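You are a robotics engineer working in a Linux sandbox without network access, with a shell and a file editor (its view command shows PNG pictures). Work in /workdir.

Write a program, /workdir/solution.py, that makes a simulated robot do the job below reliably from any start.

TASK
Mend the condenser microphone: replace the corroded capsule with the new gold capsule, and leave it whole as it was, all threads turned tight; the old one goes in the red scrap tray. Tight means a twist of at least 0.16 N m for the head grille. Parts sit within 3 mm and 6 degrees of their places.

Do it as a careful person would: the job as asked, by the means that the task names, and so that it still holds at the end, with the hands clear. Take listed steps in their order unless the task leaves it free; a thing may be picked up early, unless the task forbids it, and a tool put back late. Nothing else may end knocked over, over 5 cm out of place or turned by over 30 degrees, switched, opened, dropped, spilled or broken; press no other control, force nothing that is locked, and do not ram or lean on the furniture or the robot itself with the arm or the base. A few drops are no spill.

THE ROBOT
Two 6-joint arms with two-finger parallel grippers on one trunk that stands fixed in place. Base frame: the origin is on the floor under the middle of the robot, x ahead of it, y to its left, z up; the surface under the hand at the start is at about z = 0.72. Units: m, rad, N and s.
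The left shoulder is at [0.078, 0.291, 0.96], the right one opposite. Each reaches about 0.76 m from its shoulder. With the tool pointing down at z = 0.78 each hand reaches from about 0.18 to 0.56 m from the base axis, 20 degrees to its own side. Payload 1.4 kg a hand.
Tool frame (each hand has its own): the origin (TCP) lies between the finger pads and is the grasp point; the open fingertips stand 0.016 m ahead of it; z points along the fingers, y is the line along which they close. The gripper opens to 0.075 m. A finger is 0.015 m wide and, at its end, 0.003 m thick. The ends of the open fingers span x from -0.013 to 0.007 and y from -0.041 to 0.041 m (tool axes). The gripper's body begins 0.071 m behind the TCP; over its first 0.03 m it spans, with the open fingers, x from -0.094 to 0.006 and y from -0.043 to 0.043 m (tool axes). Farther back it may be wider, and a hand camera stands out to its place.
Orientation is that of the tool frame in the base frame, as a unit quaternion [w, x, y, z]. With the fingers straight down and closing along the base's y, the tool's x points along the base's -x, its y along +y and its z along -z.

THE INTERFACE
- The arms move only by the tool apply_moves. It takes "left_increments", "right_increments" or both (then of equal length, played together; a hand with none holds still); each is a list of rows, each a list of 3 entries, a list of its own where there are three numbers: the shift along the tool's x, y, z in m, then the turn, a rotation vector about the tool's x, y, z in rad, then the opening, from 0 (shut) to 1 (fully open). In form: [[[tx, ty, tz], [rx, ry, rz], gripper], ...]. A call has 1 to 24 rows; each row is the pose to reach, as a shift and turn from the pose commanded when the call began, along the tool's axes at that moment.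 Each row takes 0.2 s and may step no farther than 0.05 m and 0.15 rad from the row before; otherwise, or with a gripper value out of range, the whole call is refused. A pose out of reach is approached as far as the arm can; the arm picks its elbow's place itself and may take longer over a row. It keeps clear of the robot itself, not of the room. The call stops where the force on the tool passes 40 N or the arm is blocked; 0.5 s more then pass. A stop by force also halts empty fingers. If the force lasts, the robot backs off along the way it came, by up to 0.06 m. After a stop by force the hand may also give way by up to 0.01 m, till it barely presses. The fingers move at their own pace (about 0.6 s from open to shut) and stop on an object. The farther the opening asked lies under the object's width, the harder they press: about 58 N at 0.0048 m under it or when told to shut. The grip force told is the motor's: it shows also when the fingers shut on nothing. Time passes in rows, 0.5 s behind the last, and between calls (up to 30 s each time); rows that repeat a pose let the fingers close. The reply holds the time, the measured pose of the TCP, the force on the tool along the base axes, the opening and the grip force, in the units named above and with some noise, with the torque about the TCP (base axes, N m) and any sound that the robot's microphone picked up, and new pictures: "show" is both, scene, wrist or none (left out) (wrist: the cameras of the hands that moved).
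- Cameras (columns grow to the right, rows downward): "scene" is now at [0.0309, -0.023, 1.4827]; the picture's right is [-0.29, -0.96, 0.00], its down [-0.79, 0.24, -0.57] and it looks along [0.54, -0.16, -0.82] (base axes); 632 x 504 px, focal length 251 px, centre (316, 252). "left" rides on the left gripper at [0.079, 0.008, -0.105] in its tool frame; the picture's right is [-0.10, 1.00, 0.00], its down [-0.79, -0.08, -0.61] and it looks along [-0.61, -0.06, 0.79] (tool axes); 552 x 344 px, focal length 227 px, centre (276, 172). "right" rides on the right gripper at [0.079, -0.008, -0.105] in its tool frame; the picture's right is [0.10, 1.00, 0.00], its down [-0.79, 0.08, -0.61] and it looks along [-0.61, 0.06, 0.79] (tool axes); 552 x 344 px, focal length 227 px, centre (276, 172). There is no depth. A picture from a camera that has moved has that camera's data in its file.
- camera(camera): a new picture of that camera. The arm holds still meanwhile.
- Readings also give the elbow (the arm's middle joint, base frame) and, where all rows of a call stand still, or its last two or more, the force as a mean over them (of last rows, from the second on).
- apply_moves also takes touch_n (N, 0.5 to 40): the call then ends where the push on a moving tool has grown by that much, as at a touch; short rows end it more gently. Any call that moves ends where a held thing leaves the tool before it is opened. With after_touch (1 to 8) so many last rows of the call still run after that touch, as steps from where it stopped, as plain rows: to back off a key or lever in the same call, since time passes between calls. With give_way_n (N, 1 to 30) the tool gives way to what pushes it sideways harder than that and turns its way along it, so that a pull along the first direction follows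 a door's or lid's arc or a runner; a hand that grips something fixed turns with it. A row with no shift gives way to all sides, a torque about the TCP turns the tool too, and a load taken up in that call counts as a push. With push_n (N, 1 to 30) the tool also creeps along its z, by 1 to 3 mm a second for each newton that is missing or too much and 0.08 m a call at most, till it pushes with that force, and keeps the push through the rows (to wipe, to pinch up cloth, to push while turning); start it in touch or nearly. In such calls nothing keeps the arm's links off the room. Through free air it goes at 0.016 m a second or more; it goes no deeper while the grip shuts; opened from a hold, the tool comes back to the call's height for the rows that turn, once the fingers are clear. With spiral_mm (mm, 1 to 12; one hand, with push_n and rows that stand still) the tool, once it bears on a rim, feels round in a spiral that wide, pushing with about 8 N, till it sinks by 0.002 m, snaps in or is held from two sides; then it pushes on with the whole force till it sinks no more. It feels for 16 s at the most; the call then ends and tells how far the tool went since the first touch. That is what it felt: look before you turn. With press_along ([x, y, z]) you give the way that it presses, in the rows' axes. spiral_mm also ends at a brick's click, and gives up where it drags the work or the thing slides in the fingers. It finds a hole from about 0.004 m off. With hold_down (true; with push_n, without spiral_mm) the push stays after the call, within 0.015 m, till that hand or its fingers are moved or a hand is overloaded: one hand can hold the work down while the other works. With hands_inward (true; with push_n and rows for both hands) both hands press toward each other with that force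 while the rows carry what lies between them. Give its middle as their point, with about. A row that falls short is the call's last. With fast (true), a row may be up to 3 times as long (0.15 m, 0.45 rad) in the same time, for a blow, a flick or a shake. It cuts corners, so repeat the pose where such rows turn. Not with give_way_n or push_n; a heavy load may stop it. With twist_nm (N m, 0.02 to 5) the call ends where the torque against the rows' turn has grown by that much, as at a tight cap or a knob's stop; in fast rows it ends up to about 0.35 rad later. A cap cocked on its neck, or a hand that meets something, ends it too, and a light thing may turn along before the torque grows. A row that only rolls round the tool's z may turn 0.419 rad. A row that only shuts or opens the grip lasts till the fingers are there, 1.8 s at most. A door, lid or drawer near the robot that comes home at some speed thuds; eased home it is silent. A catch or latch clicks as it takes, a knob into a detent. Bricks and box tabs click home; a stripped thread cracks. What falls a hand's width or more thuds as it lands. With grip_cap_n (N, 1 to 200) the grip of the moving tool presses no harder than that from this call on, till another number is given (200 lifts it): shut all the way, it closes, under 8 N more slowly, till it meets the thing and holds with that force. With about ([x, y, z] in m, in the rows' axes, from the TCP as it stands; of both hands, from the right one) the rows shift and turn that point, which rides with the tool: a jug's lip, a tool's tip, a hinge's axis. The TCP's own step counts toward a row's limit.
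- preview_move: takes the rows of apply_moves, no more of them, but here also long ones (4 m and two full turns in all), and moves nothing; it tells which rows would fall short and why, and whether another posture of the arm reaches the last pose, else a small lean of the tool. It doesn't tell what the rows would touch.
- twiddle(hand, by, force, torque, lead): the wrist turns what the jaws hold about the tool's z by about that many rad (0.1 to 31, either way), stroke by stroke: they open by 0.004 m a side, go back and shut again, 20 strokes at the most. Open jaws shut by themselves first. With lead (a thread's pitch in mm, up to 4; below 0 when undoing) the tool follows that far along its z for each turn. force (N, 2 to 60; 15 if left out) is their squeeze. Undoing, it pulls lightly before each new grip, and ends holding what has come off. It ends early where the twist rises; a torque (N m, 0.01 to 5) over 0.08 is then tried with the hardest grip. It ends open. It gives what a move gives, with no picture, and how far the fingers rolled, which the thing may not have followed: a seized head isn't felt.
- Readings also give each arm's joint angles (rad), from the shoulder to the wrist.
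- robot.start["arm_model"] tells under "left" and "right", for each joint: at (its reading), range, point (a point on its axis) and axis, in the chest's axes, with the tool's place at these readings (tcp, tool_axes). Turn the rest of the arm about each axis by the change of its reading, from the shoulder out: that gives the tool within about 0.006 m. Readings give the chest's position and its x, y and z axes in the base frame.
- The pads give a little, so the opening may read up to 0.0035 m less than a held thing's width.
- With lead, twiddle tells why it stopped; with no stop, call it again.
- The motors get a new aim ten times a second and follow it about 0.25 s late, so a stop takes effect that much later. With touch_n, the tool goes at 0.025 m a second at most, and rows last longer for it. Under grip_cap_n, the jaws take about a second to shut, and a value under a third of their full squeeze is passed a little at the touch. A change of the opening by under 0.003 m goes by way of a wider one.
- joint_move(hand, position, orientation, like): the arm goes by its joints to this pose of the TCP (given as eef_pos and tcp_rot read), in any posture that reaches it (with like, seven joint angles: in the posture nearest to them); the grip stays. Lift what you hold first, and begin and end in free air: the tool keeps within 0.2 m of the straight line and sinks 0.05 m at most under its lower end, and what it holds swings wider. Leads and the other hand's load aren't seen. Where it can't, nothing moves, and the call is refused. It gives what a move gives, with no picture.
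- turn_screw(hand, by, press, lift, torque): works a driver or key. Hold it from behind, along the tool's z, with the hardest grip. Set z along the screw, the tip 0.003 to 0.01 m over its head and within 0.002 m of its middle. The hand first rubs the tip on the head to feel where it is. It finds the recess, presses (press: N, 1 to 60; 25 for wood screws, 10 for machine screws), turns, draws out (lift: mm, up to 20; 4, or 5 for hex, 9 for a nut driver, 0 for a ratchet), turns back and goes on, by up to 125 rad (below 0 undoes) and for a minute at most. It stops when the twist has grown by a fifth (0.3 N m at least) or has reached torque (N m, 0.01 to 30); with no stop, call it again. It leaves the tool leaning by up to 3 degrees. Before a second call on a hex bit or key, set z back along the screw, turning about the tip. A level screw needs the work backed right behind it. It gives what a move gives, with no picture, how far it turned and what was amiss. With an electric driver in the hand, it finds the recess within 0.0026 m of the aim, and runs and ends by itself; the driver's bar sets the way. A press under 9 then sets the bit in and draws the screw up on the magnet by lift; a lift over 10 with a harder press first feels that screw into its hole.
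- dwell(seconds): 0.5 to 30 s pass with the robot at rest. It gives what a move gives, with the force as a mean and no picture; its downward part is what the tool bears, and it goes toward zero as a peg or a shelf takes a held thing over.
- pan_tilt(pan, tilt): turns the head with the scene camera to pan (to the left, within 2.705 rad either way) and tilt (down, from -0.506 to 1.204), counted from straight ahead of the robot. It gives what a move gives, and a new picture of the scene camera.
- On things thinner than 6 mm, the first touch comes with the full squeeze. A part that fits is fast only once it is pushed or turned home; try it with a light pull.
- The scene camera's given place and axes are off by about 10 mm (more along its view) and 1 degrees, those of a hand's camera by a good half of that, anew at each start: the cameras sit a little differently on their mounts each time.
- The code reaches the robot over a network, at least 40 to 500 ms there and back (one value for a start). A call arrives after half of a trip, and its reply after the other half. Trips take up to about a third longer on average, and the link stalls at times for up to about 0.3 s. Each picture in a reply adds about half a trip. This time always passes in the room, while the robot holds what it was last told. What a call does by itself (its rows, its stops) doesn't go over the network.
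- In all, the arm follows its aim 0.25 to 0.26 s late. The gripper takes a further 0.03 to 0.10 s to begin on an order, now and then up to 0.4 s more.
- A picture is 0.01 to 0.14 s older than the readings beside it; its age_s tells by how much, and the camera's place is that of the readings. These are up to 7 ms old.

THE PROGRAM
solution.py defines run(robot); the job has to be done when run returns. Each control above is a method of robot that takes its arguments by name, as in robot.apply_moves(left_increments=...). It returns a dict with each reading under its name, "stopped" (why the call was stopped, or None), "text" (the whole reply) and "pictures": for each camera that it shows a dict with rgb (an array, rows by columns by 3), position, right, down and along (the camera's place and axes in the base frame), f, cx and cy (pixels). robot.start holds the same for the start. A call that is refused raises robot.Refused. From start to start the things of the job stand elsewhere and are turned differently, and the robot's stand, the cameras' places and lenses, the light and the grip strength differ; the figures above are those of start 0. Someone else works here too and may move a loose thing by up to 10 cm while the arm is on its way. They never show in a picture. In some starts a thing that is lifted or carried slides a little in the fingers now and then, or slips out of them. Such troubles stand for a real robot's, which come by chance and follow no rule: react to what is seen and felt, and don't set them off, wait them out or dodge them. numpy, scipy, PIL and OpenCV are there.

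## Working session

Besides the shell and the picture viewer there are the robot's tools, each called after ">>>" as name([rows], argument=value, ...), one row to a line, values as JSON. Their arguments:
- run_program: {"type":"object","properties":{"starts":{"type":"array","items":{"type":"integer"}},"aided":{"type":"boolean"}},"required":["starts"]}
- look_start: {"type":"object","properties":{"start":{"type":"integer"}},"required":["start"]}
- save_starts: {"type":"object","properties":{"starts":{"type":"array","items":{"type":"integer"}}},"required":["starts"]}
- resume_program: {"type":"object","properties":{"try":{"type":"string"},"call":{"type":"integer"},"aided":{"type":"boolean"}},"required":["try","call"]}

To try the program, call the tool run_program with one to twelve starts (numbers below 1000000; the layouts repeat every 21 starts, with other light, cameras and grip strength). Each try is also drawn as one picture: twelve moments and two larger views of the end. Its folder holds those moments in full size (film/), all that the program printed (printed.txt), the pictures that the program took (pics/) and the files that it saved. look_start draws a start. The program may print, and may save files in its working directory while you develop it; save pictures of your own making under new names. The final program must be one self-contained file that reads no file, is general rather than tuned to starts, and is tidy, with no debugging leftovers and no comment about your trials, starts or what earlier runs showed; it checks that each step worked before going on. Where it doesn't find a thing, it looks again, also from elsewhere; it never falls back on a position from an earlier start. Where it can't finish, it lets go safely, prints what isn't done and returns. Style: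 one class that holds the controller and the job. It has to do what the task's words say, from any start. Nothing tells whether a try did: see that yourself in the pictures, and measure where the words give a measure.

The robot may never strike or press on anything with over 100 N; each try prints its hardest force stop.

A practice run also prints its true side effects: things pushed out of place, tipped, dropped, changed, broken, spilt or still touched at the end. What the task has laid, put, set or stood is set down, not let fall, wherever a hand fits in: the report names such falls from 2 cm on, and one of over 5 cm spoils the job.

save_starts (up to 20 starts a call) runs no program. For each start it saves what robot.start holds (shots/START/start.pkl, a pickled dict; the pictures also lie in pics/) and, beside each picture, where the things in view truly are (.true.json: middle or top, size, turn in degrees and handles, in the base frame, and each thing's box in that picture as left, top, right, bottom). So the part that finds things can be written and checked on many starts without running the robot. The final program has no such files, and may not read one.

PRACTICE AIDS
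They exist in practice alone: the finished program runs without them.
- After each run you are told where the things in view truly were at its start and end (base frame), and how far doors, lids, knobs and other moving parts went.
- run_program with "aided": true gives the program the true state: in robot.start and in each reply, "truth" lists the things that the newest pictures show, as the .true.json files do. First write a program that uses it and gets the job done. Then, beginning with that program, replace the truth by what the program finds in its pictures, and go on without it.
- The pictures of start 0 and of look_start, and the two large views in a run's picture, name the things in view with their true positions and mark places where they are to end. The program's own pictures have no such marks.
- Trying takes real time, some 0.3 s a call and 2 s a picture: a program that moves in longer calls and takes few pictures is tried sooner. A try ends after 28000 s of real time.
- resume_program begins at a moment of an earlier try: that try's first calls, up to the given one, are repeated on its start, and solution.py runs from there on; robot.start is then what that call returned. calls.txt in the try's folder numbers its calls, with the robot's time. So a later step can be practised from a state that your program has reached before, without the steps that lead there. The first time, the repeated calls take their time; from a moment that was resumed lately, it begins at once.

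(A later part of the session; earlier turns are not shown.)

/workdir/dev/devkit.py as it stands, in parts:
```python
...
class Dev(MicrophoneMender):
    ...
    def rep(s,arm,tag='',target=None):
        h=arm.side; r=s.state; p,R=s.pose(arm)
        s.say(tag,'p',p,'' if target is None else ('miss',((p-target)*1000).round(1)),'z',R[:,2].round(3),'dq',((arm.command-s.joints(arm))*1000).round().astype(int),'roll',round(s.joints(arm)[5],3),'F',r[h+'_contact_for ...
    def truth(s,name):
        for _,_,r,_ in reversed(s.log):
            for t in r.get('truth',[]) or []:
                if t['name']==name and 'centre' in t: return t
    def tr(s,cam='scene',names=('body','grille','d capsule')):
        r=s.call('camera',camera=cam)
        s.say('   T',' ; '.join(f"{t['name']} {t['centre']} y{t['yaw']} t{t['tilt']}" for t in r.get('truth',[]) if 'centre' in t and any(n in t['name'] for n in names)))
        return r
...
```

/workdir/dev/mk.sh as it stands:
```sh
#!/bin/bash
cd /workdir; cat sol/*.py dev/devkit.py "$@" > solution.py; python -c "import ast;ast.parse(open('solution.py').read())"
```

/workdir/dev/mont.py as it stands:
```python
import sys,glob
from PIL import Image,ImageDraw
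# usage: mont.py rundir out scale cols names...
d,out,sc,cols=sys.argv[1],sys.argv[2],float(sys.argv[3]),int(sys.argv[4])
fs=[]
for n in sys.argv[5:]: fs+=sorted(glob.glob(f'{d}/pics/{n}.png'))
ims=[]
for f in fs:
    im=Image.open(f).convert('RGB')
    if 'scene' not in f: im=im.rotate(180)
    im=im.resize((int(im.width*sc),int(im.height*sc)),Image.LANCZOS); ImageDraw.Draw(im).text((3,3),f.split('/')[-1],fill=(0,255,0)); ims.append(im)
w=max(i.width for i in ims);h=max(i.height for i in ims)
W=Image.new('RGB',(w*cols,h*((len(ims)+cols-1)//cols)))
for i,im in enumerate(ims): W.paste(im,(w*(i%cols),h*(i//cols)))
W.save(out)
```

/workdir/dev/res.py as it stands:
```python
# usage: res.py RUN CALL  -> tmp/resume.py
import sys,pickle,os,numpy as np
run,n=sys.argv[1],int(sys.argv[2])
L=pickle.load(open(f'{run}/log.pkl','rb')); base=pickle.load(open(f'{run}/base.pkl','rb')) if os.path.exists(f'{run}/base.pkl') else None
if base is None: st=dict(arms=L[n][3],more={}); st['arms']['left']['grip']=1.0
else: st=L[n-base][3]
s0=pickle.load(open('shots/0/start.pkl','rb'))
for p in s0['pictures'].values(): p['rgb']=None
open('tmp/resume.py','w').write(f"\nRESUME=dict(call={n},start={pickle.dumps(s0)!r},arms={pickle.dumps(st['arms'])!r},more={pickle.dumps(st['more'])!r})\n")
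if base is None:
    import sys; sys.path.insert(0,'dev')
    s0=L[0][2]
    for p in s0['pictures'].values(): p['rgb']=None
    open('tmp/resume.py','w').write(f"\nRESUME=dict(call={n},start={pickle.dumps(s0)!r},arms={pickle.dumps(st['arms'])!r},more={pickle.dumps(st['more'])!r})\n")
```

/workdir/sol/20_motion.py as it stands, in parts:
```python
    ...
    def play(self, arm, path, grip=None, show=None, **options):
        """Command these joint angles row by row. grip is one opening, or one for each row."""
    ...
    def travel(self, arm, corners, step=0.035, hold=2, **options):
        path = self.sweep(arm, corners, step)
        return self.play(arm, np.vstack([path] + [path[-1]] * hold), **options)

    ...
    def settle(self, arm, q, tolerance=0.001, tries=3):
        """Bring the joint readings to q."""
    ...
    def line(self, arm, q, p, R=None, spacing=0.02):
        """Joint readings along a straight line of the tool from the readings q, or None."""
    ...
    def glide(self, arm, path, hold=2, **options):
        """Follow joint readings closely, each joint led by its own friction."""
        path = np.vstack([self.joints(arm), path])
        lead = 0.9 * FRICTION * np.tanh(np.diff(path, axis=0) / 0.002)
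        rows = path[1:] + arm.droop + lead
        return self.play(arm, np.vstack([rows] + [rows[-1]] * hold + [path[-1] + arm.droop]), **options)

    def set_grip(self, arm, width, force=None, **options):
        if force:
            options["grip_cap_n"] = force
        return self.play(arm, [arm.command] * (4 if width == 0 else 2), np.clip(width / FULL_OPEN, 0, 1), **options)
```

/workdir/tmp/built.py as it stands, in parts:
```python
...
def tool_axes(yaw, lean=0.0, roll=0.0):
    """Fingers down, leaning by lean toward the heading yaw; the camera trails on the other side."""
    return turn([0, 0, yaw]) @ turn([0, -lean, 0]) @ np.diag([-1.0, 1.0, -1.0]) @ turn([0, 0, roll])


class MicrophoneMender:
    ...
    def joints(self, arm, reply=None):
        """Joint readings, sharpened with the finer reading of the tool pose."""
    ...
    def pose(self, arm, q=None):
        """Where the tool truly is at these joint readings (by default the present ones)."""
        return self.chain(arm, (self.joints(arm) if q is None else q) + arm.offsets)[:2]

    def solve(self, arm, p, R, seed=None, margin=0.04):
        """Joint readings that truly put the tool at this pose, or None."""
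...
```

>>> resume_program(try="013_start2", call=104, aided=true)

```text
start 2: the program ran to its end; ended at 428 s after 68 calls; force stops 0; side effects: mc worn is still touched; picture: runs/014_start2/film.png
truly, at the start (base frame, m): microphone body middle [0.483, 0.123, 0.777], turned -139.0 degrees; gold capsule middle [0.451, 0.235, 0.744], turned 83.0 degrees; head grille middle [0.483, 0.123, 0.852], turned -139.0 degrees; red scrap tray top [0.396, -0.231, 0.724], turned -123.0 degrees; capsule holder middle [0.443, 0.294, 0.729], turned -106.0 degrees; red scrap tray middle [0.396, -0.231, 0.732], turned -123.0 degrees; yellow jack plug middle [0.558, 0.339, 0.727], turned 180.0 degrees; yellow jack plug middle [0.593, 0.339, 0.727], turned 180.0 degrees; green jack plug middle [0.625, 0.339, 0.727], turned 180.0 degrees; yellow session lead middle [0.575, 0.475, 0.723]; green jack plug middle [0.66, 0.339, 0.727], turned 180.0 degrees
truly, at the end (base frame, m): microphone body middle [0.483, 0.123, 0.777], turned -139.0 degrees; gold capsule middle [0.451, 0.235, 0.744], turned 83.0 degrees; head grille middle [0.361, -0.007, 0.753], turned -115.0 degrees; corroded capsule middle [0.48, 0.125, 0.895], turned -139.0 degrees; red scrap tray top [0.396, -0.231, 0.724], turned -123.0 degrees; capsule holder middle [0.443, 0.294, 0.729], turned -106.0 degrees; yellow jack plug middle [0.558, 0.339, 0.727], turned 180.0 degrees; yellow jack plug middle [0.593, 0.339, 0.727], turned 180.0 degrees; red scrap tray middle [0.396, -0.231, 0.732], turned -123.0 degrees; green jack plug middle [0.625, 0.339, 0.727], turned 180.0 degrees; microphone leaflet middle [0.767, -0.032, 0.853], turned -92.0 degrees; green jack plug middle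 [0.66, 0.339, 0.727], turned 180.0 degrees; red jack plug middle [0.692, 0.339, 0.727], turned 180.0 degrees; red jack plug middle [0.727, 0.339, 0.727], turned 180.0 degrees; white jack plug middle [0.759, 0.339, 0.727], turned 180.0 degrees; yellow session lead middle [0.575, 0.475, 0.723]
```

```bash
cd /workdir; r=$(ls -d runs/* | tail -1); echo $r; cat $r/dev.txt | grep -v 'camera taken' | sed 's/ p \[[^]]*\]//; s/ roll [-0-9.]*//' | cut -c1-330
```

```text
runs/014_start2
[105 t=254] hard  z [ 0.22  -0.261 -0.94 ] dq [ -5 -34   9  22   2 -13] F [5.0, -1.8, -0.4] T [-0.06, -0.08, 0.04] w 0.0323 g 57.2
[108 t=266] hover [ 0. -0.  0.] x0.4 y-0.1 z12.1 
[109 t=268] glide x0.7 y-0.6 z2.8   z [ 0.231 -0.263 -0.937] dq [-3  5 -7 -1  2  1] F [-3.5, 1.3, -0.9] T [-0.03, -0.02, -0.02] w 0.0323 g 57.0
[110 t=270] push 0.012 x1.0 y-0.3 z2.5   z [ 0.232 -0.263 -0.936] dq [ -2  17  16 -36   2   1] F [-1.1, -0.2, 0.3] T [0.02, 0.05, 0.0] w 0.0323 g 57.3
[111 t=271]   > apply_moves heard: snap
[111 t=271] push 0.02 x1.1 y-0.2 z0.9   z [ 0.233 -0.263 -0.936] dq [ -2  27  27 -55   2   1] F [-0.2, 0.4, 3.7] T [0.06, 0.18, -0.01] w 0.0323 g 57.1
[112 t=271]    T corroded capsule [0.483, 0.123, 0.85] y-139.0 t1
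[114 t=275]   > apply_moves heard: pop
[114 t=275] out x1.1 y-0.6 z17.1   z [ 0.226 -0.263 -0.938] dq [ -1 -16  -6   4   1   3] F [1.6, -0.3, -0.5] T [-0.01, -0.01, -0.02] w 0.0323 g 57.3
[118 t=292] hover [ 0.7873 -0.9057  0.    ] x0.9 y-0.3 z12.3 
[119 t=294] glide x1.0 y-0.6 z3.0   z [ 0.231 -0.261 -0.937] dq [-2  5 -9 -2  0 -1] F [-4.9, 1.1, -0.6] T [-0.05, -0.01, 0.0] w 0.0323 g 57.7
[120 t=296] push 0.012 x1.2 y-0.5 z2.6   z [ 0.231 -0.26  -0.937] dq [ -2  17  15 -39   0  -1] F [-1.1, 0.5, 0.4] T [0.06, 0.1, -0.02] w 0.0323 g 57.1
[121 t=297] push 0.02 x1.5 y-0.6 z1.3   z [ 0.231 -0.26  -0.937] dq [ -3  25  29 -61   0  -1] F [-1.2, -0.3, 2.9] T [0.03, 0.11, -0.01] w 0.0323 g 56.7
[122 t=297]    T corroded capsule [0.483, 0.123, 0.851] y-139.0 t1
[123 t=298]   > apply_moves heard: snap
[124 t=301]   > apply_moves heard: pop
[124 t=301] out x2.2 y-0.6 z18.2   z [ 0.226 -0.258 -0.939] dq [  0 -19   1   0   1   0] F [1.6, 0.1, -0.6] T [-0.01, 0.01, 0.01] w 0.0323 g 57.0
[127 t=312] hover [ 0.9057  0.7873 -0.    ] x-0.1 y1.1 z12.0 
[128 t=315] glide x0.4 y0.3 z3.1   z [ 0.227 -0.264 -0.937] dq [-2  3 -2 -9  5  2] F [-0.1, 0.6, -1.0] T [0.04, 0.01, -0.04] w 0.0323 g 57.1
[129 t=316] push 0.012 x0.9 y0.6 z1.8   z [ 0.23  -0.265 -0.936] dq [ -2  15  17 -38   5   2] F [0.7, -2.1, 3.7] T [0.05, 0.13, -0.02] w 0.0323 g 56.5
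[130 t=317]   > apply_moves heard: snap
[130 t=317] push 0.02 x1.1 y0.1 z0.7   z [ 0.23  -0.267 -0.936] dq [ -3  26  28 -58   6  -1] F [1.6, 0.1, 9.7] T [0.01, 0.29, -0.05] w 0.0323 g 56.6
[131 t=317]    T corroded capsule [0.483, 0.123, 0.85] y-139.0 t0
[133 t=321]   > apply_moves heard: pop
[133 t=321] out x1.9 y-0.2 z18.5   z [ 0.224 -0.267 -0.937] dq [  0 -18   2  -3   1   2] F [2.1, -1.1, -1.2] T [0.0, 0.05, -0.01] w 0.0323 g 57.6
[135 t=328] hover [-1.3121  1.5094 -0.    ] x-1.7 y0.2 z11.8 
[136 t=330] glide x-2.3 y-1.0 z8.4   z [ 0.228 -0.26  -0.938] dq [ -3   9   9 -28   1   3] F [-2.5, 0.0, 4.9] T [0.03, 0.07, 0.02] w 0.0323 g 57.4
[137 t=331] push 0.012 x-2.2 y-0.8 z8.0   z [ 0.229 -0.259 -0.938] dq [ -3  22  31 -63   0   3] F [0.3, -0.3, 7.6] T [0.09, 0.2, 0.02] w 0.0323 g 57.3
[138 t=333] push 0.02 x-1.9 y-0.6 z7.6   z [ 0.231 -0.26  -0.937] dq [ -3  34  44 -84   0   2] F [0.2, -0.9, 11.8] T [0.15, 0.29, -0.01] w 0.0323 g 57.2
[139 t=333]    T corroded capsule [0.481, 0.126, 0.858] y-139.0 t1
[141 t=336] out x-1.3 y-0.8 z18.2   z [ 0.227 -0.259 -0.939] dq [ -1 -17   0  -1   1   1] F [2.4, -1.6, -0.4] T [0.01, 0.04, -0.04] w 0.0323 g 57.3
[146 t=358] hover [ 1.9682 -2.2641  0.    ] x2.1 y0.1 z11.6 
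[147 t=360] glide x2.1 y-0.3 z3.4   z [ 0.227 -0.26  -0.938] dq [  0   4  -2 -13   1   0] F [-1.7, 1.0, 0.3] T [0.02, 0.04, 0.01] w 0.0321 g 57.0
[148 t=366]   > apply_moves heard: snap
[148 t=366] wiggle x1.6 y-0.8 z1.2   z [ 0.226 -0.263 -0.938] dq [  0   9   0 -21   4   0] F [-2.8, 1.3, -0.8] T [-0.1, 0.17, 0.0] w 0.0321 g 55.7
[149 t=366]    T corroded capsule [0.483, 0.123, 0.85] y-139.0 t0
[151 t=370]   > apply_moves heard: pop
[151 t=370] out x3.0 y-0.2 z18.1   z [ 0.221 -0.261 -0.94 ] dq [ -1 -23   9  -6   1   0] F [1.2, -1.5, -1.0] T [0.0, 0.03, 0.02] w 0.0321 g 55.8
[154 t=382] hover [ 0.1973  2.8215 -0.    ] x-2.0 y2.1 z12.2 
[155 t=384] glide x-3.1 y1.4 z8.2   z [ 0.226 -0.258 -0.939] dq [ -2   7  12 -33   0   0] F [-1.4, 0.5, 4.6] T [0.08, 0.03, 0.02] w 0.0321 g 56.8
[156 t=390] wiggle x3.4 y4.1 z8.2   z [ 0.258 -0.273 -0.927] dq [-2 20  6 -1  1 -2] F [-1.1, -1.6, 4.3] T [0.01, 0.07, 0.01] w 0.0321 g 56.4
[157 t=390]    T corroded capsule [0.488, 0.124, 0.858] y-139.0 t2
[159 t=393] out x4.7 y4.5 z18.7   z [ 0.255 -0.273 -0.928] dq [ -2 -19   5  -4   1   1] F [3.0, -0.5, -0.8] T [0.0, 0.01, 0.03] w 0.0321 g 56.7
[162 t=405] hover [ 1.9682 -2.2641  0.    ] x2.7 y-0.1 z12.3 
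[163 t=407] glide x1.5 y-0.3 z2.7   z [ 0.228 -0.257 -0.939] dq [-1  4 -6 -9 -3  0] F [-0.9, 0.9, -1.5] T [0.01, 0.0, -0.02] w 0.0321 g 56.9
[164 t=410]   > apply_moves the left tool went since the first touch: [-0.0002, 0.0004, -0.0008] | heard: snap | stopped in row 3 (left hand): it sank and bears again, or is held from two sides; the commanded pose is now the measured one
[164 t=410] spiral x1.2 y-0.1 z1.2   z [ 0.229 -0.257 -0.939] dq [ -1   4 -13  -2  -3   0] F [-0.4, 0.5, 2.3] T [-0.07, 0.01, -0.07] w 0.0321 g 56.4
[165 t=410]    T microphone body [0.483, 0.123, 0.777] y-139.0 t0 ; corroded capsule [0.483, 0.123, 0.85] y-139.0 t0
[166 t=412] still x1.3 y-0.3 z1.4   z [ 0.229 -0.259 -0.938] dq [  0   5 -13  -2  -2   0] F [1.2, 1.1, 0.6] T [-0.25, 0.15, -0.03] w 0.0321 g 55.8
[167 t=414]   > apply_moves heard: pop
[167 t=414] out x1.8 y0.2 z17.0   z [ 0.223 -0.257 -0.94 ] dq [  0 -21   2  -1   1   2] F [1.2, -0.5, 0.1] T [0.01, 0.02, -0.04] w 0.0323 g 56.7
[168 t=415] out x2.2 y0.6 z18.9   z [ 0.223 -0.257 -0.94 ] dq [ -1 -12  -6   5   0   1] F [1.3, -1.5, -1.0] T [-0.01, 0.04, 0.0] w 0.0323 g 56.5
[170 t=422] lost  z [ 0.212 -0.253 -0.944] dq [-1 -8 -9  2 -1  0] F [1.8, -0.7, -0.6] T [-0.03, 0.05, 0.0] w 0.0321 g 56.9
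[171 t=423] joint_move  z [ 0.212 -0.253 -0.944] dq [-1 -8 -9  2 -1  0] F [2.0, -0.9, 0.4] T [0.01, 0.03, 0.0] w 0.0321 g 57.1
[172 t=428] found  z [ 0.215 -0.255 -0.943] dq [ 1 -6 -4 -1  0  2] F [0.5, -0.1, 0.4] T [-0.02, 0.02, 0.0] w 0.0323 g 56.9
```

```bash
cd /workdir; cat > dev/x5.py <<'E'
def experiment(s):
    L,Rt=s.arms['left'],s.arms['right']; A=np.array
    s.play(L,[s.joints(L)]*2); s.set_grip(L,0.06,30)
    p,R=s.pose(L); s.glide(L,s.line(L,s.joints(L),p-R[:,2]*0.06)); s.tr()
    g=A(s.truth('head grille')['centre'])*[1,1,0]+[0.001,0,0]; R=tool_axes(np.arctan2(g[1]-0.3,g[0]-0.06)); g=g+R[:,0]*0.044
    s.travel(L,s.solve(L,g+[0,0,0.92],R),grip=1.0); q=s.solve(L,g+[0,0,0.81],R); s.travel(L,q,show='wrist')
    P=s.line(L,s.joints(L),g+[0,0,0.743],R,0.012); s.glide(L,P); s.settle(L,P[-1]); s.rep(L,'at',g+[0,0,0.743])
    s.set_grip(L,0,30,show='wrist'); s.rep(L,'shut')
    s.glide(L,s.line(L,s.joints(L),g+[0,0,0.93],R,0.025),show='wrist'); s.tr()
    mic=A([0.4835,0.1205,0]); az=np.arctan2(mic[1]-0.3,mic[0]-0.06); R=tool_axes(az); m=mic+R[:,0]*0.044
    q=s.solve(L,m+[0,0,0.915],R); s.travel(L,q,step=0.025); s.settle(L,q); s.rep(L,'hover',m+[0,0,0.915]); s.tr('left')
    P=s.line(L,s.joints(L),m+[0,0,0.857],R,0.008); s.glide(L,P); s.rep(L,'low',m+[0,0,0.857]); s.settle(L,P[-1]); s.rep(L,'low',m+[0,0,0.857]); s.tr('left')
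    P=s.line(L,s.joints(L),m+[0,0,0.842],R,0.004); s.glide(L,P); s.rep(L,'on',m+[0,0,0.842]); s.tr('left')
    q0=s.solve(L,m+[0,0,0.830],R)+L.droop; s.play(L,[q0]*3); s.rep(L,'press'); s.tr('left')
    e=A([0,0,0,0,0,1.]); q0=q0*(1-e)
    s.play(L,np.vstack([np.linspace(L.command,q0+1.2*e,10),q0+1.2*e])); s.rep(L,'back'); s.tr('left')
    for n in range(9):
        r=s.play(L,np.linspace(L.command,q0-1.8*e,1+int((L.command[5]+1.8)/0.125)),twist_nm=0.2); s.rep(L,'roll'); s.tr('left')
        if r['stopped']: break
        s.play(L,[s.joints(L)]*2); s.set_grip(L,0.075); q1=L.command*(1-e)
        s.play(L,np.linspace(L.command,q1+1.8*e,11),fast=True); s.set_grip(L,0,30); s.rep(L,'shut')
    c=L.command.copy()
    for k in range(1,10):
        s.play(L,[c-e*0.025*k]*3); s.rep(L,f'tight {k}')
        if k%3==0: s.tr('left')
    s.play(L,[s.joints(L)]*2); s.set_grip(L,0.075); s.tr('left')
E
python dev/res.py runs/014_start2 112; dev/mk.sh tmp/resume.py dev/x5.py
```

```text
(no output)
```

>>> resume_program(try="014_start2", call=112, aided=true)

```text
start 2: the program ran to its end; ended at 521 s after 105 calls; force stops 0; side effects: mc worn was dropped, not set down; picture: runs/015_start2/film.png
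truly, at the start (base frame, m): microphone body middle [0.483, 0.123, 0.777], turned -139.0 degrees; gold capsule middle [0.451, 0.235, 0.744], turned 83.0 degrees; head grille middle [0.483, 0.123, 0.852], turned -139.0 degrees; red scrap tray top [0.396, -0.231, 0.724], turned -123.0 degrees; capsule holder middle [0.443, 0.294, 0.729], turned -106.0 degrees; red scrap tray middle [0.396, -0.231, 0.732], turned -123.0 degrees; yellow jack plug middle [0.558, 0.339, 0.727], turned 180.0 degrees; yellow jack plug middle [0.593, 0.339, 0.727], turned 180.0 degrees; green jack plug middle [0.625, 0.339, 0.727], turned 180.0 degrees; yellow session lead middle [0.575, 0.475, 0.723]; green jack plug middle [0.66, 0.339, 0.727], turned 180.0 degrees
truly, at the end (base frame, m): microphone body middle [0.484, 0.124, 0.777], turned -140.0 degrees; gold capsule middle [0.451, 0.235, 0.744], turned 83.0 degrees; head grille middle [0.398, -0.081, 0.753], turned -115.0 degrees; corroded capsule middle [0.536, 0.063, 0.728], turned 5.0 degrees; red scrap tray top [0.396, -0.231, 0.724], turned -123.0 degrees; capsule holder middle [0.443, 0.294, 0.729], turned -106.0 degrees; yellow jack plug middle [0.558, 0.339, 0.727], turned 180.0 degrees; microphone leaflet middle [0.767, -0.032, 0.853], turned -92.0 degrees; red scrap tray middle [0.396, -0.231, 0.732], turned -123.0 degrees; yellow jack plug middle [0.593, 0.339, 0.727], turned 180.0 degrees; green jack plug middle [0.625, 0.339, 0.727], turned 180.0 degrees; green jack plug middle [0.66, 0.339, 0.727], turned 180.0 degrees; red jack plug middle [0.692, 0.339, 0.727], turned 180.0 degrees; red jack plug middle [0.727, 0.339, 0.727], turned 180.0 degrees; white jack plug middle [0.759, 0.339, 0.727], turned 180.0 degrees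; yellow session lead middle [0.575, 0.475, 0.723]
```

```bash
cd /workdir; r=$(ls -d runs/* | tail -1); echo $r; cat $r/dev.txt | grep -v 'camera taken' | sed 's/microphone //; s/gold capsule \[0.451, 0.235, 0.744\] y83.0 t0 ;//' | cut -c1-260
```

```text
runs/015_start2
[116 t=276]    T body [0.483, 0.123, 0.777] y-139.0 t0 ;  head grille [0.361, -0.007, 0.753] y-115.0 t0 ; corroded capsule [0.483, 0.123, 0.85] y-139.0 t0
[122 t=300] at p [0.3309 0.0248 0.7432] ('miss', array([-0.3,  0.4,  0.2])) z [-0.003  0.003 -1.   ] dq [-1 -6 -2 -4  0  2] roll 0.009 F [0.8, -0.4, 0.3] T [0.03, 0.0, -0.02] w 0.075 g 0.1
[123 t=305] shut p [0.3307 0.0246 0.7434]  z [-0.002  0.003 -1.   ] dq [-2 -5 -3 -4  0  3] roll 0.009 F [1.0, -0.6, 0.8] T [0.0, 0.02, -0.02] w 0.0 g 30.4
[125 t=308]    T body [0.483, 0.123, 0.777] y-139.0 t0 ;  head grille [0.398, -0.081, 0.753] y-115.0 t0 ; corroded capsule [0.483, 0.123, 0.85] y-139.0 t0
[129 t=327] hover p [0.4427 0.1381 0.9151] ('miss', array([-0.3,  0.5,  0.1])) z [-0.002  0.001 -1.   ] dq [ 1 -6 -3 -3  0  0] roll 0.012 F [1.7, 0.2, -0.2] T [0.01, 0.02, 0.0] w 0.0 g 30.7
[130 t=327]    T body [0.483, 0.123, 0.777] y-139.0 t0 ;  head grille [0.398, -0.081, 0.753] y-115.0 t0 ; corroded capsule [0.483, 0.123, 0.85] y-139.0 t0
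[131 t=330] low p [0.4422 0.1377 0.8601] ('miss', array([-0.7,  0.1,  3.1])) z [ 0.008 -0.003 -1.   ] dq [  0   9 -15   3   0  -1] roll 0.012 F [-4.2, 2.4, -1.4] T [-0.02, 0.01, -0.01] w 0.0 g 30.6
[132 t=335] low p [0.4431 0.1378 0.8585] ('miss', array([0.1, 0.1, 1.5])) z [ 0.001 -0.002 -1.   ] dq [ 1 -3 -1 -5  2  2] roll 0.008 F [0.6, -0.7, 0.4] T [0.04, -0.01, 0.0] w 0.0 g 29.9
[133 t=335]    T body [0.483, 0.123, 0.777] y-139.0 t0 ;  head grille [0.398, -0.081, 0.753] y-115.0 t0 ; corroded capsule [0.483, 0.123, 0.85] y-139.0 t0
[134 t=338] on p [0.4413 0.138  0.8509] ('miss', array([-1.7,  0.3,  8.9])) z [-0.001  0.001 -1.   ] dq [  0  11   7 -29   1   3] roll 0.009 F [-0.5, 0.6, 4.0] T [-0.05, -0.15, 0.02] w 0.0 g 30.2
[135 t=338]    T body [0.483, 0.123, 0.777] y-139.0 t0 ;  head grille [0.398, -0.081, 0.753] y-115.0 t0 ; corroded capsule [0.483, 0.123, 0.85] y-139.0 t0
[136 t=340] press p [0.4413 0.1381 0.8502]  z [-0.001  0.001 -1.   ] dq [  0  23  31 -66   1   3] roll 0.009 F [2.2, -0.9, 6.4] T [-0.04, -0.21, -0.02] w 0.0 g 29.6
[137 t=340]    T body [0.483, 0.123, 0.777] y-139.0 t0 ;  head grille [0.398, -0.081, 0.753] y-115.0 t0 ; corroded capsule [0.483, 0.123, 0.85] y-139.0 t0
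[138 t=343] back p [0.4426 0.0929 0.8468]  z [-0.027  0.01  -1.   ] dq [ -1  23  15 -77   2  29] roll 1.171 F [-1.0, -0.3, 7.3] T [0.18, -0.19, 0.03] w 0.0 g 29.8
[139 t=343]    T body [0.483, 0.123, 0.777] y-139.0 t0 ;  head grille [0.398, -0.081, 0.753] y-115.0 t0 ; corroded capsule [0.483, 0.123, 0.85] y-139.0 t0
[141 t=350] roll p [0.4949 0.1686 0.8462]  z [-0.047  0.041 -0.998] dq [   6   23   12 -104  -19  -44] roll -1.756 F [-2.2, 2.4, 7.9] T [-0.48, -0.06, -0.16] w 0.0 g 30.0
[142 t=350]    T body [0.484, 0.123, 0.777] y-139.0 t0 ;  head grille [0.398, -0.081, 0.753] y-115.0 t0 ; corroded capsule [0.484, 0.123, 0.85] y-139.0 t0
[146 t=361] shut p [0.4689 0.0846 0.8549]  z [-0.012  0.018 -1.   ] dq [ 0 18  9 14  8 15] roll 1.785 F [-2.9, 2.0, 0.5] T [-0.06, -0.06, -0.03] w 0.0002 g 0.1
[148 t=368]   > apply_moves heard: pop
[148 t=368] roll p [0.5099 0.1598 0.8476]  z [ 0.017  0.006 -1.   ] dq [  4  26  14 -35 -11 -43] roll -1.757 F [-1.4, 0.3, 2.5] T [0.03, 0.12, 0.03] w 0.0002 g 0.2
[149 t=368]    T body [0.484, 0.124, 0.777] y-140.0 t0 ;  head grille [0.398, -0.081, 0.753] y-115.0 t0 ; corroded capsule [0.484, 0.123, 0.85] y-141.0 t2
[153 t=378]   > apply_moves heard: snap
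[153 t=378] shut p [0.4697 0.0787 0.8484]  z [-0.013 -0.002 -1.   ] dq [ -2   2   2 -28  19  13] roll 1.787 F [-1.2, 0.8, -0.2] T [-0.02, 0.07, -0.04] w 0.0 g 23.0
[154 t=384]   > apply_moves heard: pop
[155 t=386]   > apply_moves heard: thud
[155 t=386] roll p [0.5097 0.1506 0.8457]  z [ 0.018 -0.021 -1.   ] dq [ -6  26  10 -20  13 -30] roll -1.77 F [-2.2, -0.3, 1.9] T [-0.03, 0.06, 0.04] w 0.0 g 22.6
[156 t=386]    T body [0.484, 0.124, 0.777] y-140.0 t0 ;  head grille [0.398, -0.081, 0.753] y-115.0 t0 ; corroded capsule [0.536, 0.063, 0.728] y5.0 t97
[160 t=396] shut p [0.4748 0.0702 0.8476]  z [ 0.016 -0.025 -1.   ] dq [-2  1  1 -1  5 13] roll 1.787 F [-0.3, 1.0, 0.3] T [-0.03, 0.02, -0.06] w 0.0 g 32.9
[162 t=404] roll p [0.5092 0.1514 0.8448]  z [ 0.017 -0.02  -1.   ] dq [ -5  24  10 -20  13 -44] roll -1.756 F [-3.2, 0.9, 1.0] T [-0.02, 0.08, 0.01] w 0.0 g 32.8
[163 t=404]    T body [0.484, 0.124, 0.777] y-140.0 t0 ;  head grille [0.398, -0.081, 0.753] y-115.0 t0 ; corroded capsule [0.536, 0.063, 0.728] y5.0 t97
[167 t=414] shut p [0.4752 0.0712 0.8466]  z [ 0.015 -0.024 -1.   ] dq [ 0  0  2 -2  4 18] roll 1.782 F [-1.4, 0.3, -0.1] T [0.02, -0.03, -0.03] w 0.0 g 11.8
[169 t=422] roll p [0.5095 0.1516 0.8438]  z [ 0.015 -0.019 -1.   ] dq [ -4  23   7 -18  13 -31] roll -1.769 F [-0.5, 0.0, 0.5] T [-0.03, 0.09, 0.01] w 0.0 g 11.8
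[170 t=422]    T body [0.484, 0.124, 0.777] y-140.0 t0 ;  head grille [0.398, -0.081, 0.753] y-115.0 t0 ; corroded capsule [0.536, 0.063, 0.728] y5.0 t97
[174 t=432] shut p [0.4748 0.0712 0.8453]  z [ 0.014 -0.023 -1.   ] dq [-2  0  1 -1  4 13] roll 1.787 F [-0.4, 0.0, 0.5] T [-0.01, -0.01, -0.02] w 0.0 g 15.1
[176 t=440] roll p [0.5093 0.1521 0.843 ]  z [ 0.014 -0.019 -1.   ] dq [ -4  21   8 -18  13 -41] roll -1.759 F [-0.4, -0.3, 0.1] T [0.02, 0.1, 0.06] w 0.0 g 15.0
[177 t=440]    T body [0.484, 0.124, 0.777] y-140.0 t0 ;  head grille [0.398, -0.081, 0.753] y-115.0 t0 ; corroded capsule [0.536, 0.063, 0.728] y5.0 t97
[181 t=450] shut p [0.475  0.0719 0.8449]  z [ 0.013 -0.022 -1.   ] dq [-1  2  0 -1  4 13] roll 1.787 F [-0.4, 0.2, 0.5] T [0.02, 0.02, -0.06] w 0.0 g 34.0
[183 t=457] roll p [0.5092 0.1522 0.8429]  z [ 0.014 -0.019 -1.   ] dq [ -3  21   8 -18  13 -42] roll -1.758 F [-0.2, 0.4, 0.7] T [-0.01, 0.07, 0.08] w 0.0 g 32.8
[184 t=457]    T body [0.484, 0.124, 0.777] y-140.0 t0 ;  head grille [0.398, -0.081, 0.753] y-115.0 t0 ; corroded capsule [0.536, 0.063, 0.728] y5.0 t97
[188 t=468] shut p [0.4751 0.0719 0.8445]  z [ 0.012 -0.022 -1.   ] dq [-1  0  1 -1  4 15] roll 1.785 F [-0.1, 0.3, 0.0] T [-0.02, -0.02, -0.08] w 0.0 g 36.4
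[190 t=475] roll p [0.5093 0.1524 0.8425]  z [ 0.014 -0.017 -1.   ] dq [ -3  19   9 -18  11 -42] roll -1.758 F [-1.1, -0.5, 1.8] T [-0.03, 0.05, 0.04] w 0.0 g 37.3
[191 t=475]    T body [0.484, 0.124, 0.777] y-140.0 t0 ;  head grille [0.398, -0.081, 0.753] y-115.0 t0 ; corroded capsule [0.536, 0.063, 0.728] y5.0 t97
[195 t=486] shut p [0.4753 0.072  0.8442]  z [ 0.013 -0.022 -1.   ] dq [-1  1  1 -1  5 15] roll 1.785 F [-0.2, -1.3, 0.2] T [0.0, 0.01, -0.05] w 0.0 g 7.4
[197 t=493] roll p [0.5092 0.1526 0.8421]  z [ 0.013 -0.016 -1.   ] dq [ -3  18   9 -18  11 -41] roll -1.759 F [-0.3, -0.5, 0.8] T [0.0, 0.09, 0.02] w 0.0 g 7.6
[198 t=493]    T body [0.484, 0.124, 0.777] y-140.0 t0 ;  head grille [0.398, -0.081, 0.753] y-115.0 t0 ; corroded capsule [0.536, 0.063, 0.728] y5.0 t97
[202 t=504] shut p [0.4756 0.0723 0.8437]  z [ 0.012 -0.022 -1.   ] dq [ 0  0  1  0  5 15] roll 1.785 F [-0.7, 1.0, 0.1] T [0.01, 0.01, -0.04] w 0.0 g 34.3
[203 t=505] tight 1 p [0.4756 0.0727 0.8437]  z [ 0.012 -0.022 -1.   ] dq [ 1  1  1  0  5 -9] roll 1.784 F [0.1, -0.7, 0.4] T [-0.01, 0.04, 0.06] w 0.0 g 34.0
[204 t=506] tight 2 p [0.4744 0.0724 0.8436]  z [ 0.012 -0.02  -1.   ] dq [ -1   0   2  -1   4 -16] roll 1.766 F [-1.9, 0.7, -0.5] T [-0.03, -0.02, 0.06] w 0.0 g 34.9
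[205 t=508] tight 3 p [0.4737 0.0729 0.8438]  z [ 0.012 -0.022 -1.   ] dq [  0   1   1   0   6 -15] roll 1.74 F [-1.4, -0.5, 1.0] T [-0.02, 0.0, 0.09] w 0.0 g 34.4
[206 t=508]    T body [0.484, 0.124, 0.777] y-140.0 t0 ;  head grille [0.398, -0.081, 0.753] y-115.0 t0 ; corroded capsule [0.536, 0.063, 0.728] y5.0 t97
[207 t=510] tight 4 p [0.4723 0.0726 0.8437]  z [ 0.012 -0.02  -1.   ] dq [ -2   0   2  -1   4 -17] roll 1.717 F [-2.0, 0.7, -1.0] T [-0.04, -0.02, 0.07] w 0.0 g 34.6
[208 t=511] tight 5 p [0.4712 0.0735 0.8436]  z [ 0.011 -0.022 -1.   ] dq [  0   0   1  -1   6 -11] roll 1.686 F [-0.8, -0.3, 0.6] T [-0.02, -0.01, 0.02] w 0.0 g 34.3
[209 t=512] tight 6 p [0.4703 0.0731 0.8438]  z [ 0.013 -0.021 -1.   ] dq [ -2   1   2  -1   4 -20] roll 1.67 F [-1.8, -0.2, 0.1] T [-0.03, 0.0, 0.05] w 0.0 g 34.2
[210 t=512]    T body [0.484, 0.124, 0.777] y-140.0 t0 ;  head grille [0.398, -0.081, 0.753] y-115.0 t0 ; corroded capsule [0.536, 0.063, 0.728] y5.0 t97
[211 t=514] tight 7 p [0.4693 0.0739 0.8436]  z [ 0.012 -0.022 -1.   ] dq [  0   0   1   0   6 -14] roll 1.639 F [0.6, -0.2, 0.1] T [0.02, 0.03, 0.05] w 0.0 g 34.8
[212 t=515] tight 8 p [0.4681 0.0742 0.8435]  z [ 0.012 -0.021 -1.   ] dq [ -1   0   1  -1   5 -15] roll 1.615 F [-0.3, -0.6, -0.7] T [0.0, 0.03, 0.03] w 0.0 g 34.0
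[213 t=517] tight 9 p [0.4672 0.0747 0.8433]  z [ 0.011 -0.021 -1.   ] dq [  0   0   1   0   5 -18] roll 1.593 F [0.4, -0.4, 0.7] T [-0.04, 0.01, 0.04] w 0.0 g 34.2
[214 t=517]    T body [0.484, 0.124, 0.777] y-140.0 t0 ;  head grille [0.398, -0.081, 0.753] y-115.0 t0 ; corroded capsule [0.536, 0.063, 0.728] y5.0 t97
[217 t=520]    T body [0.484, 0.124, 0.777] y-140.0 t0 ;  head grille [0.398, -0.081, 0.753] y-115.0 t0 ; corroded capsule [0.536, 0.063, 0.728] y5.0 t97
```

```bash
cd /workdir; python - <<'E'
import pickle
L=pickle.load(open('runs/015_start2/log.pkl','rb'))
for i,x in enumerate(L[:14]):
    r=x[2]; print(i+112,x[0],r.get('time'),r.get('left_eef_pos'),r.get('left_contact_force'),[t['centre'] for t in r.get('truth',[]) or [] if 'grille' in t['name']], list((r.get('pictures') or {}).keys()))
E
python dev/mont.py runs/015_start2 tmp/m.png 1.1 3 '1[4-6]*_left'; ls runs/015_start2/pics | grep png | head -8
```

```text
112 start 271.4 [0.4852, 0.1194, 0.8636] [-0.2, 1.7, 4.3] [[0.361, -0.007, 0.753]] ['left']
113 apply_moves 272.8 [0.4849, 0.1185, 0.8644] [0.0, 1.4, 0.8] [[0.361, -0.007, 0.753]] []
114 apply_moves 274.1 [0.485, 0.1188, 0.8644] [0.1, 0.1, 0.5] [[0.361, -0.007, 0.753]] []
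115 apply_moves 276.3 [0.4735, 0.1341, 0.9206] [1.8, -0.5, -0.5] [[0.361, -0.007, 0.753]] []
116 camera None None None [[0.361, -0.007, 0.753]] ['scene']
117 apply_moves 279.4 [0.3324, 0.0217, 0.9285] [-4.3, 4.1, -2.4] [[0.361, -0.007, 0.753]] []
118 apply_moves 281.8 [0.334, 0.019, 0.8266] [-0.1, -0.1, 1.3] [[0.398, -0.081, 0.753]] ['left']
119 apply_moves 284.7 [0.3339, 0.0209, 0.7494] [-1.8, 1.8, 0.4] [[0.398, -0.081, 0.753]] []
120 apply_moves 289.8 [0.336, 0.0198, 0.7482] [0.2, -0.3, 0.6] [[0.398, -0.081, 0.753]] []
121 apply_moves 295.0 [0.3337, 0.0224, 0.7459] [1.1, -0.3, -0.3] [[0.398, -0.081, 0.753]] []
122 apply_moves 300.2 [0.334, 0.0222, 0.7472] [0.8, -0.4, 0.3] [[0.398, -0.081, 0.753]] []
123 apply_moves 304.6 [0.3338, 0.022, 0.7473] [1.0, -0.6, 0.8] [[0.398, -0.081, 0.753]] ['left']
124 apply_moves 307.7 [0.3359, 0.0216, 0.9347] [2.6, -2.0, 0.7] [[0.398, -0.081, 0.753]] ['left']
125 camera None None None [[0.398, -0.081, 0.753]] ['scene']
147_left.png
151_scene.png
153_left.png
159_left.png
160_left.png
161_scene.png
167_left.png
170_left.png
```

View /workdir/tmp/m.png

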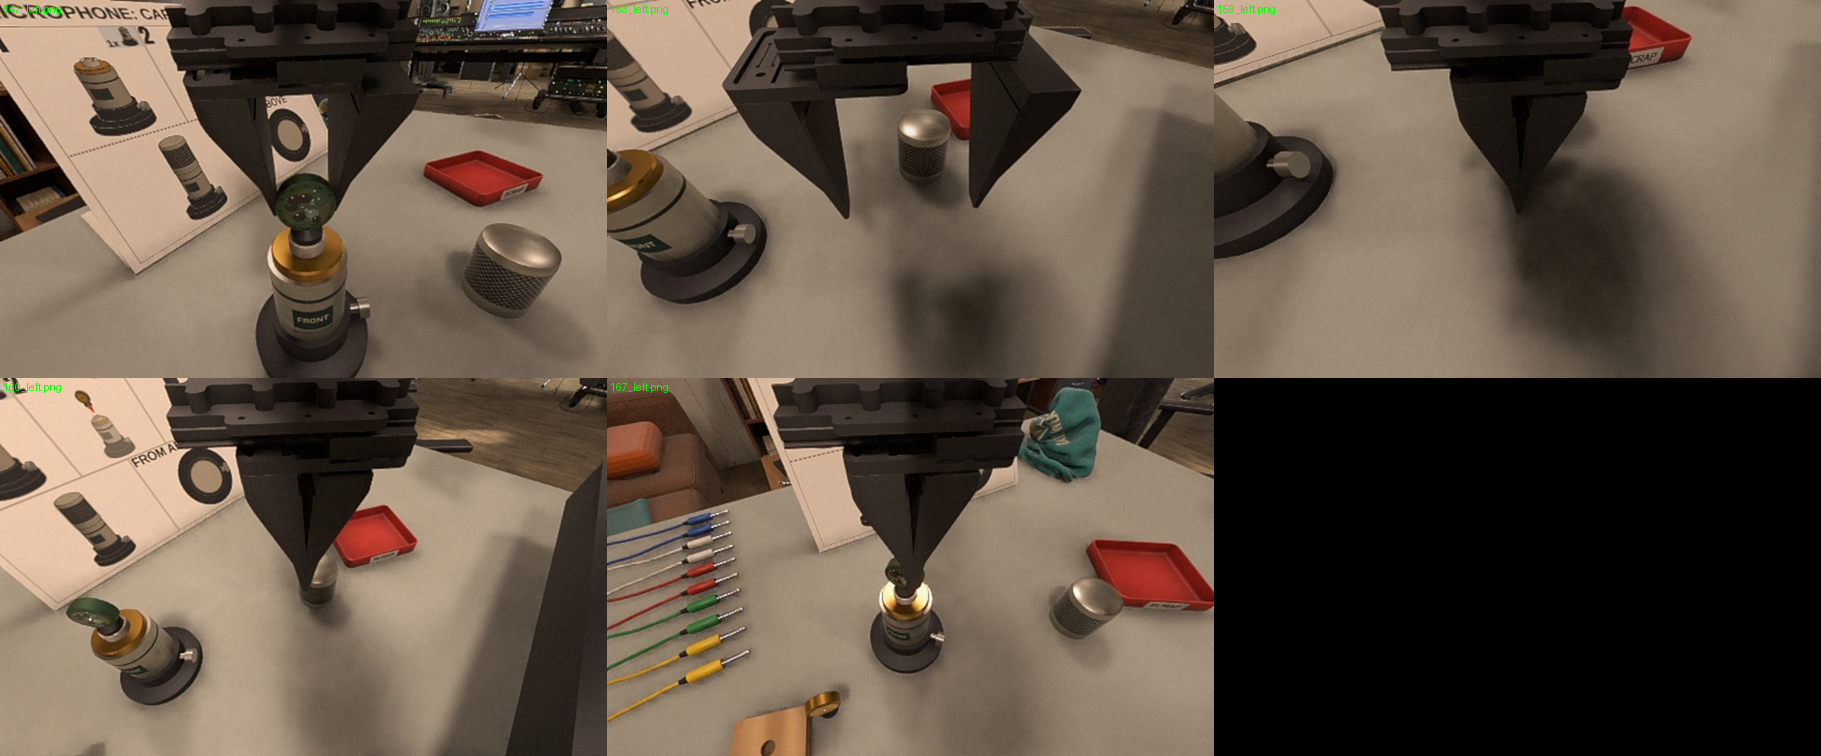

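```bash
cd /workdir; python - <<'E'
s=open('dev/x5.py').read()
a=s.index("    s.play(L,[s.joints(L)]*2); s.set_grip(L,0.06,30)"); b=s.index("    P=s.line(L,s.joints(L),g+[0,0,0.743]")
s=s[:a]+"""    s.tr('left')
    g=A(s.truth('head grille')['centre'])*[1,1,0]+[0.001,-0.001,0]; R=tool_axes(np.arctan2(g[1]-0.3,g[0]-0.06)); g=g+R[:,0]*0.044
    q=s.solve(L,g+[0,0,0.81],R); s.travel(L,q,show='wrist')
"""+s[b:]
s=s.replace("s.rep(L,'shut')\n    s.glide","s.rep(L,'shut'); assert s.state['left_width']>0.04\n    s.glide")
s=s.replace("q=s.solve(L,m+[0,0,0.915],R); s.travel","q=s.solve(L,m+[0,0,0.915],R); s.travel")
s=s.replace("s.glide(L,s.line(L,s.joints(L),g+[0,0,0.93],R,0.025),show='wrist'); s.tr()","s.glide(L,s.line(L,s.joints(L),g+[0,0,0.93]+R[:,0]*0.06,R,0.025),show='wrist'); s.tr()")
s=s.replace("if r['stopped']: break","if r['stopped'] and n>2: break")
open('dev/x5.py','w').write(s)
E
python dev/res.py runs/015_start2 118; dev/mk.sh tmp/resume.py dev/x5.py
```

```text
(no output)
```

>>> resume_program(try="015_start2", call=118, aided=true)

```text
start 2: the program ran to its end; ended at 395 s after 57 calls; force stops 0; side effects: none; picture: runs/016_start2/film.png
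truly, at the start (base frame, m): microphone body middle [0.483, 0.123, 0.777], turned -139.0 degrees; gold capsule middle [0.451, 0.235, 0.744], turned 83.0 degrees; head grille middle [0.483, 0.123, 0.852], turned -139.0 degrees; red scrap tray top [0.396, -0.231, 0.724], turned -123.0 degrees; capsule holder middle [0.443, 0.294, 0.729], turned -106.0 degrees; red scrap tray middle [0.396, -0.231, 0.732], turned -123.0 degrees; yellow jack plug middle [0.558, 0.339, 0.727], turned 180.0 degrees; yellow jack plug middle [0.593, 0.339, 0.727], turned 180.0 degrees; green jack plug middle [0.625, 0.339, 0.727], turned 180.0 degrees; yellow session lead middle [0.575, 0.475, 0.723]; green jack plug middle [0.66, 0.339, 0.727], turned 180.0 degrees
truly, at the end (base frame, m): microphone body middle [0.483, 0.123, 0.777], turned -139.0 degrees; gold capsule middle [0.451, 0.235, 0.744], turned 83.0 degrees; head grille middle [0.383, 0.061, 0.747], turned 163.0 degrees; corroded capsule middle [0.402, 0.105, 0.728], turned 93.0 degrees; red scrap tray top [0.396, -0.231, 0.724], turned -123.0 degrees; capsule holder middle [0.443, 0.294, 0.729], turned -106.0 degrees; red scrap tray middle [0.396, -0.231, 0.732], turned -123.0 degrees; yellow jack plug middle [0.558, 0.339, 0.727], turned 180.0 degrees; yellow jack plug middle [0.593, 0.339, 0.727], turned 180.0 degrees; green jack plug middle [0.625, 0.339, 0.727], turned 180.0 degrees; microphone leaflet middle [0.767, -0.032, 0.853], turned -92.0 degrees; green jack plug middle [0.66, 0.339, 0.727], turned 180.0 degrees; red jack plug middle [0.692, 0.339, 0.727], turned 180.0 degrees; red jack plug middle [0.727, 0.339, 0.727], turned 180.0 degrees; yellow session lead middle [0.575, 0.475, 0.723]; white jack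 plug middle [0.759, 0.339, 0.727], turned 180.0 degrees
```

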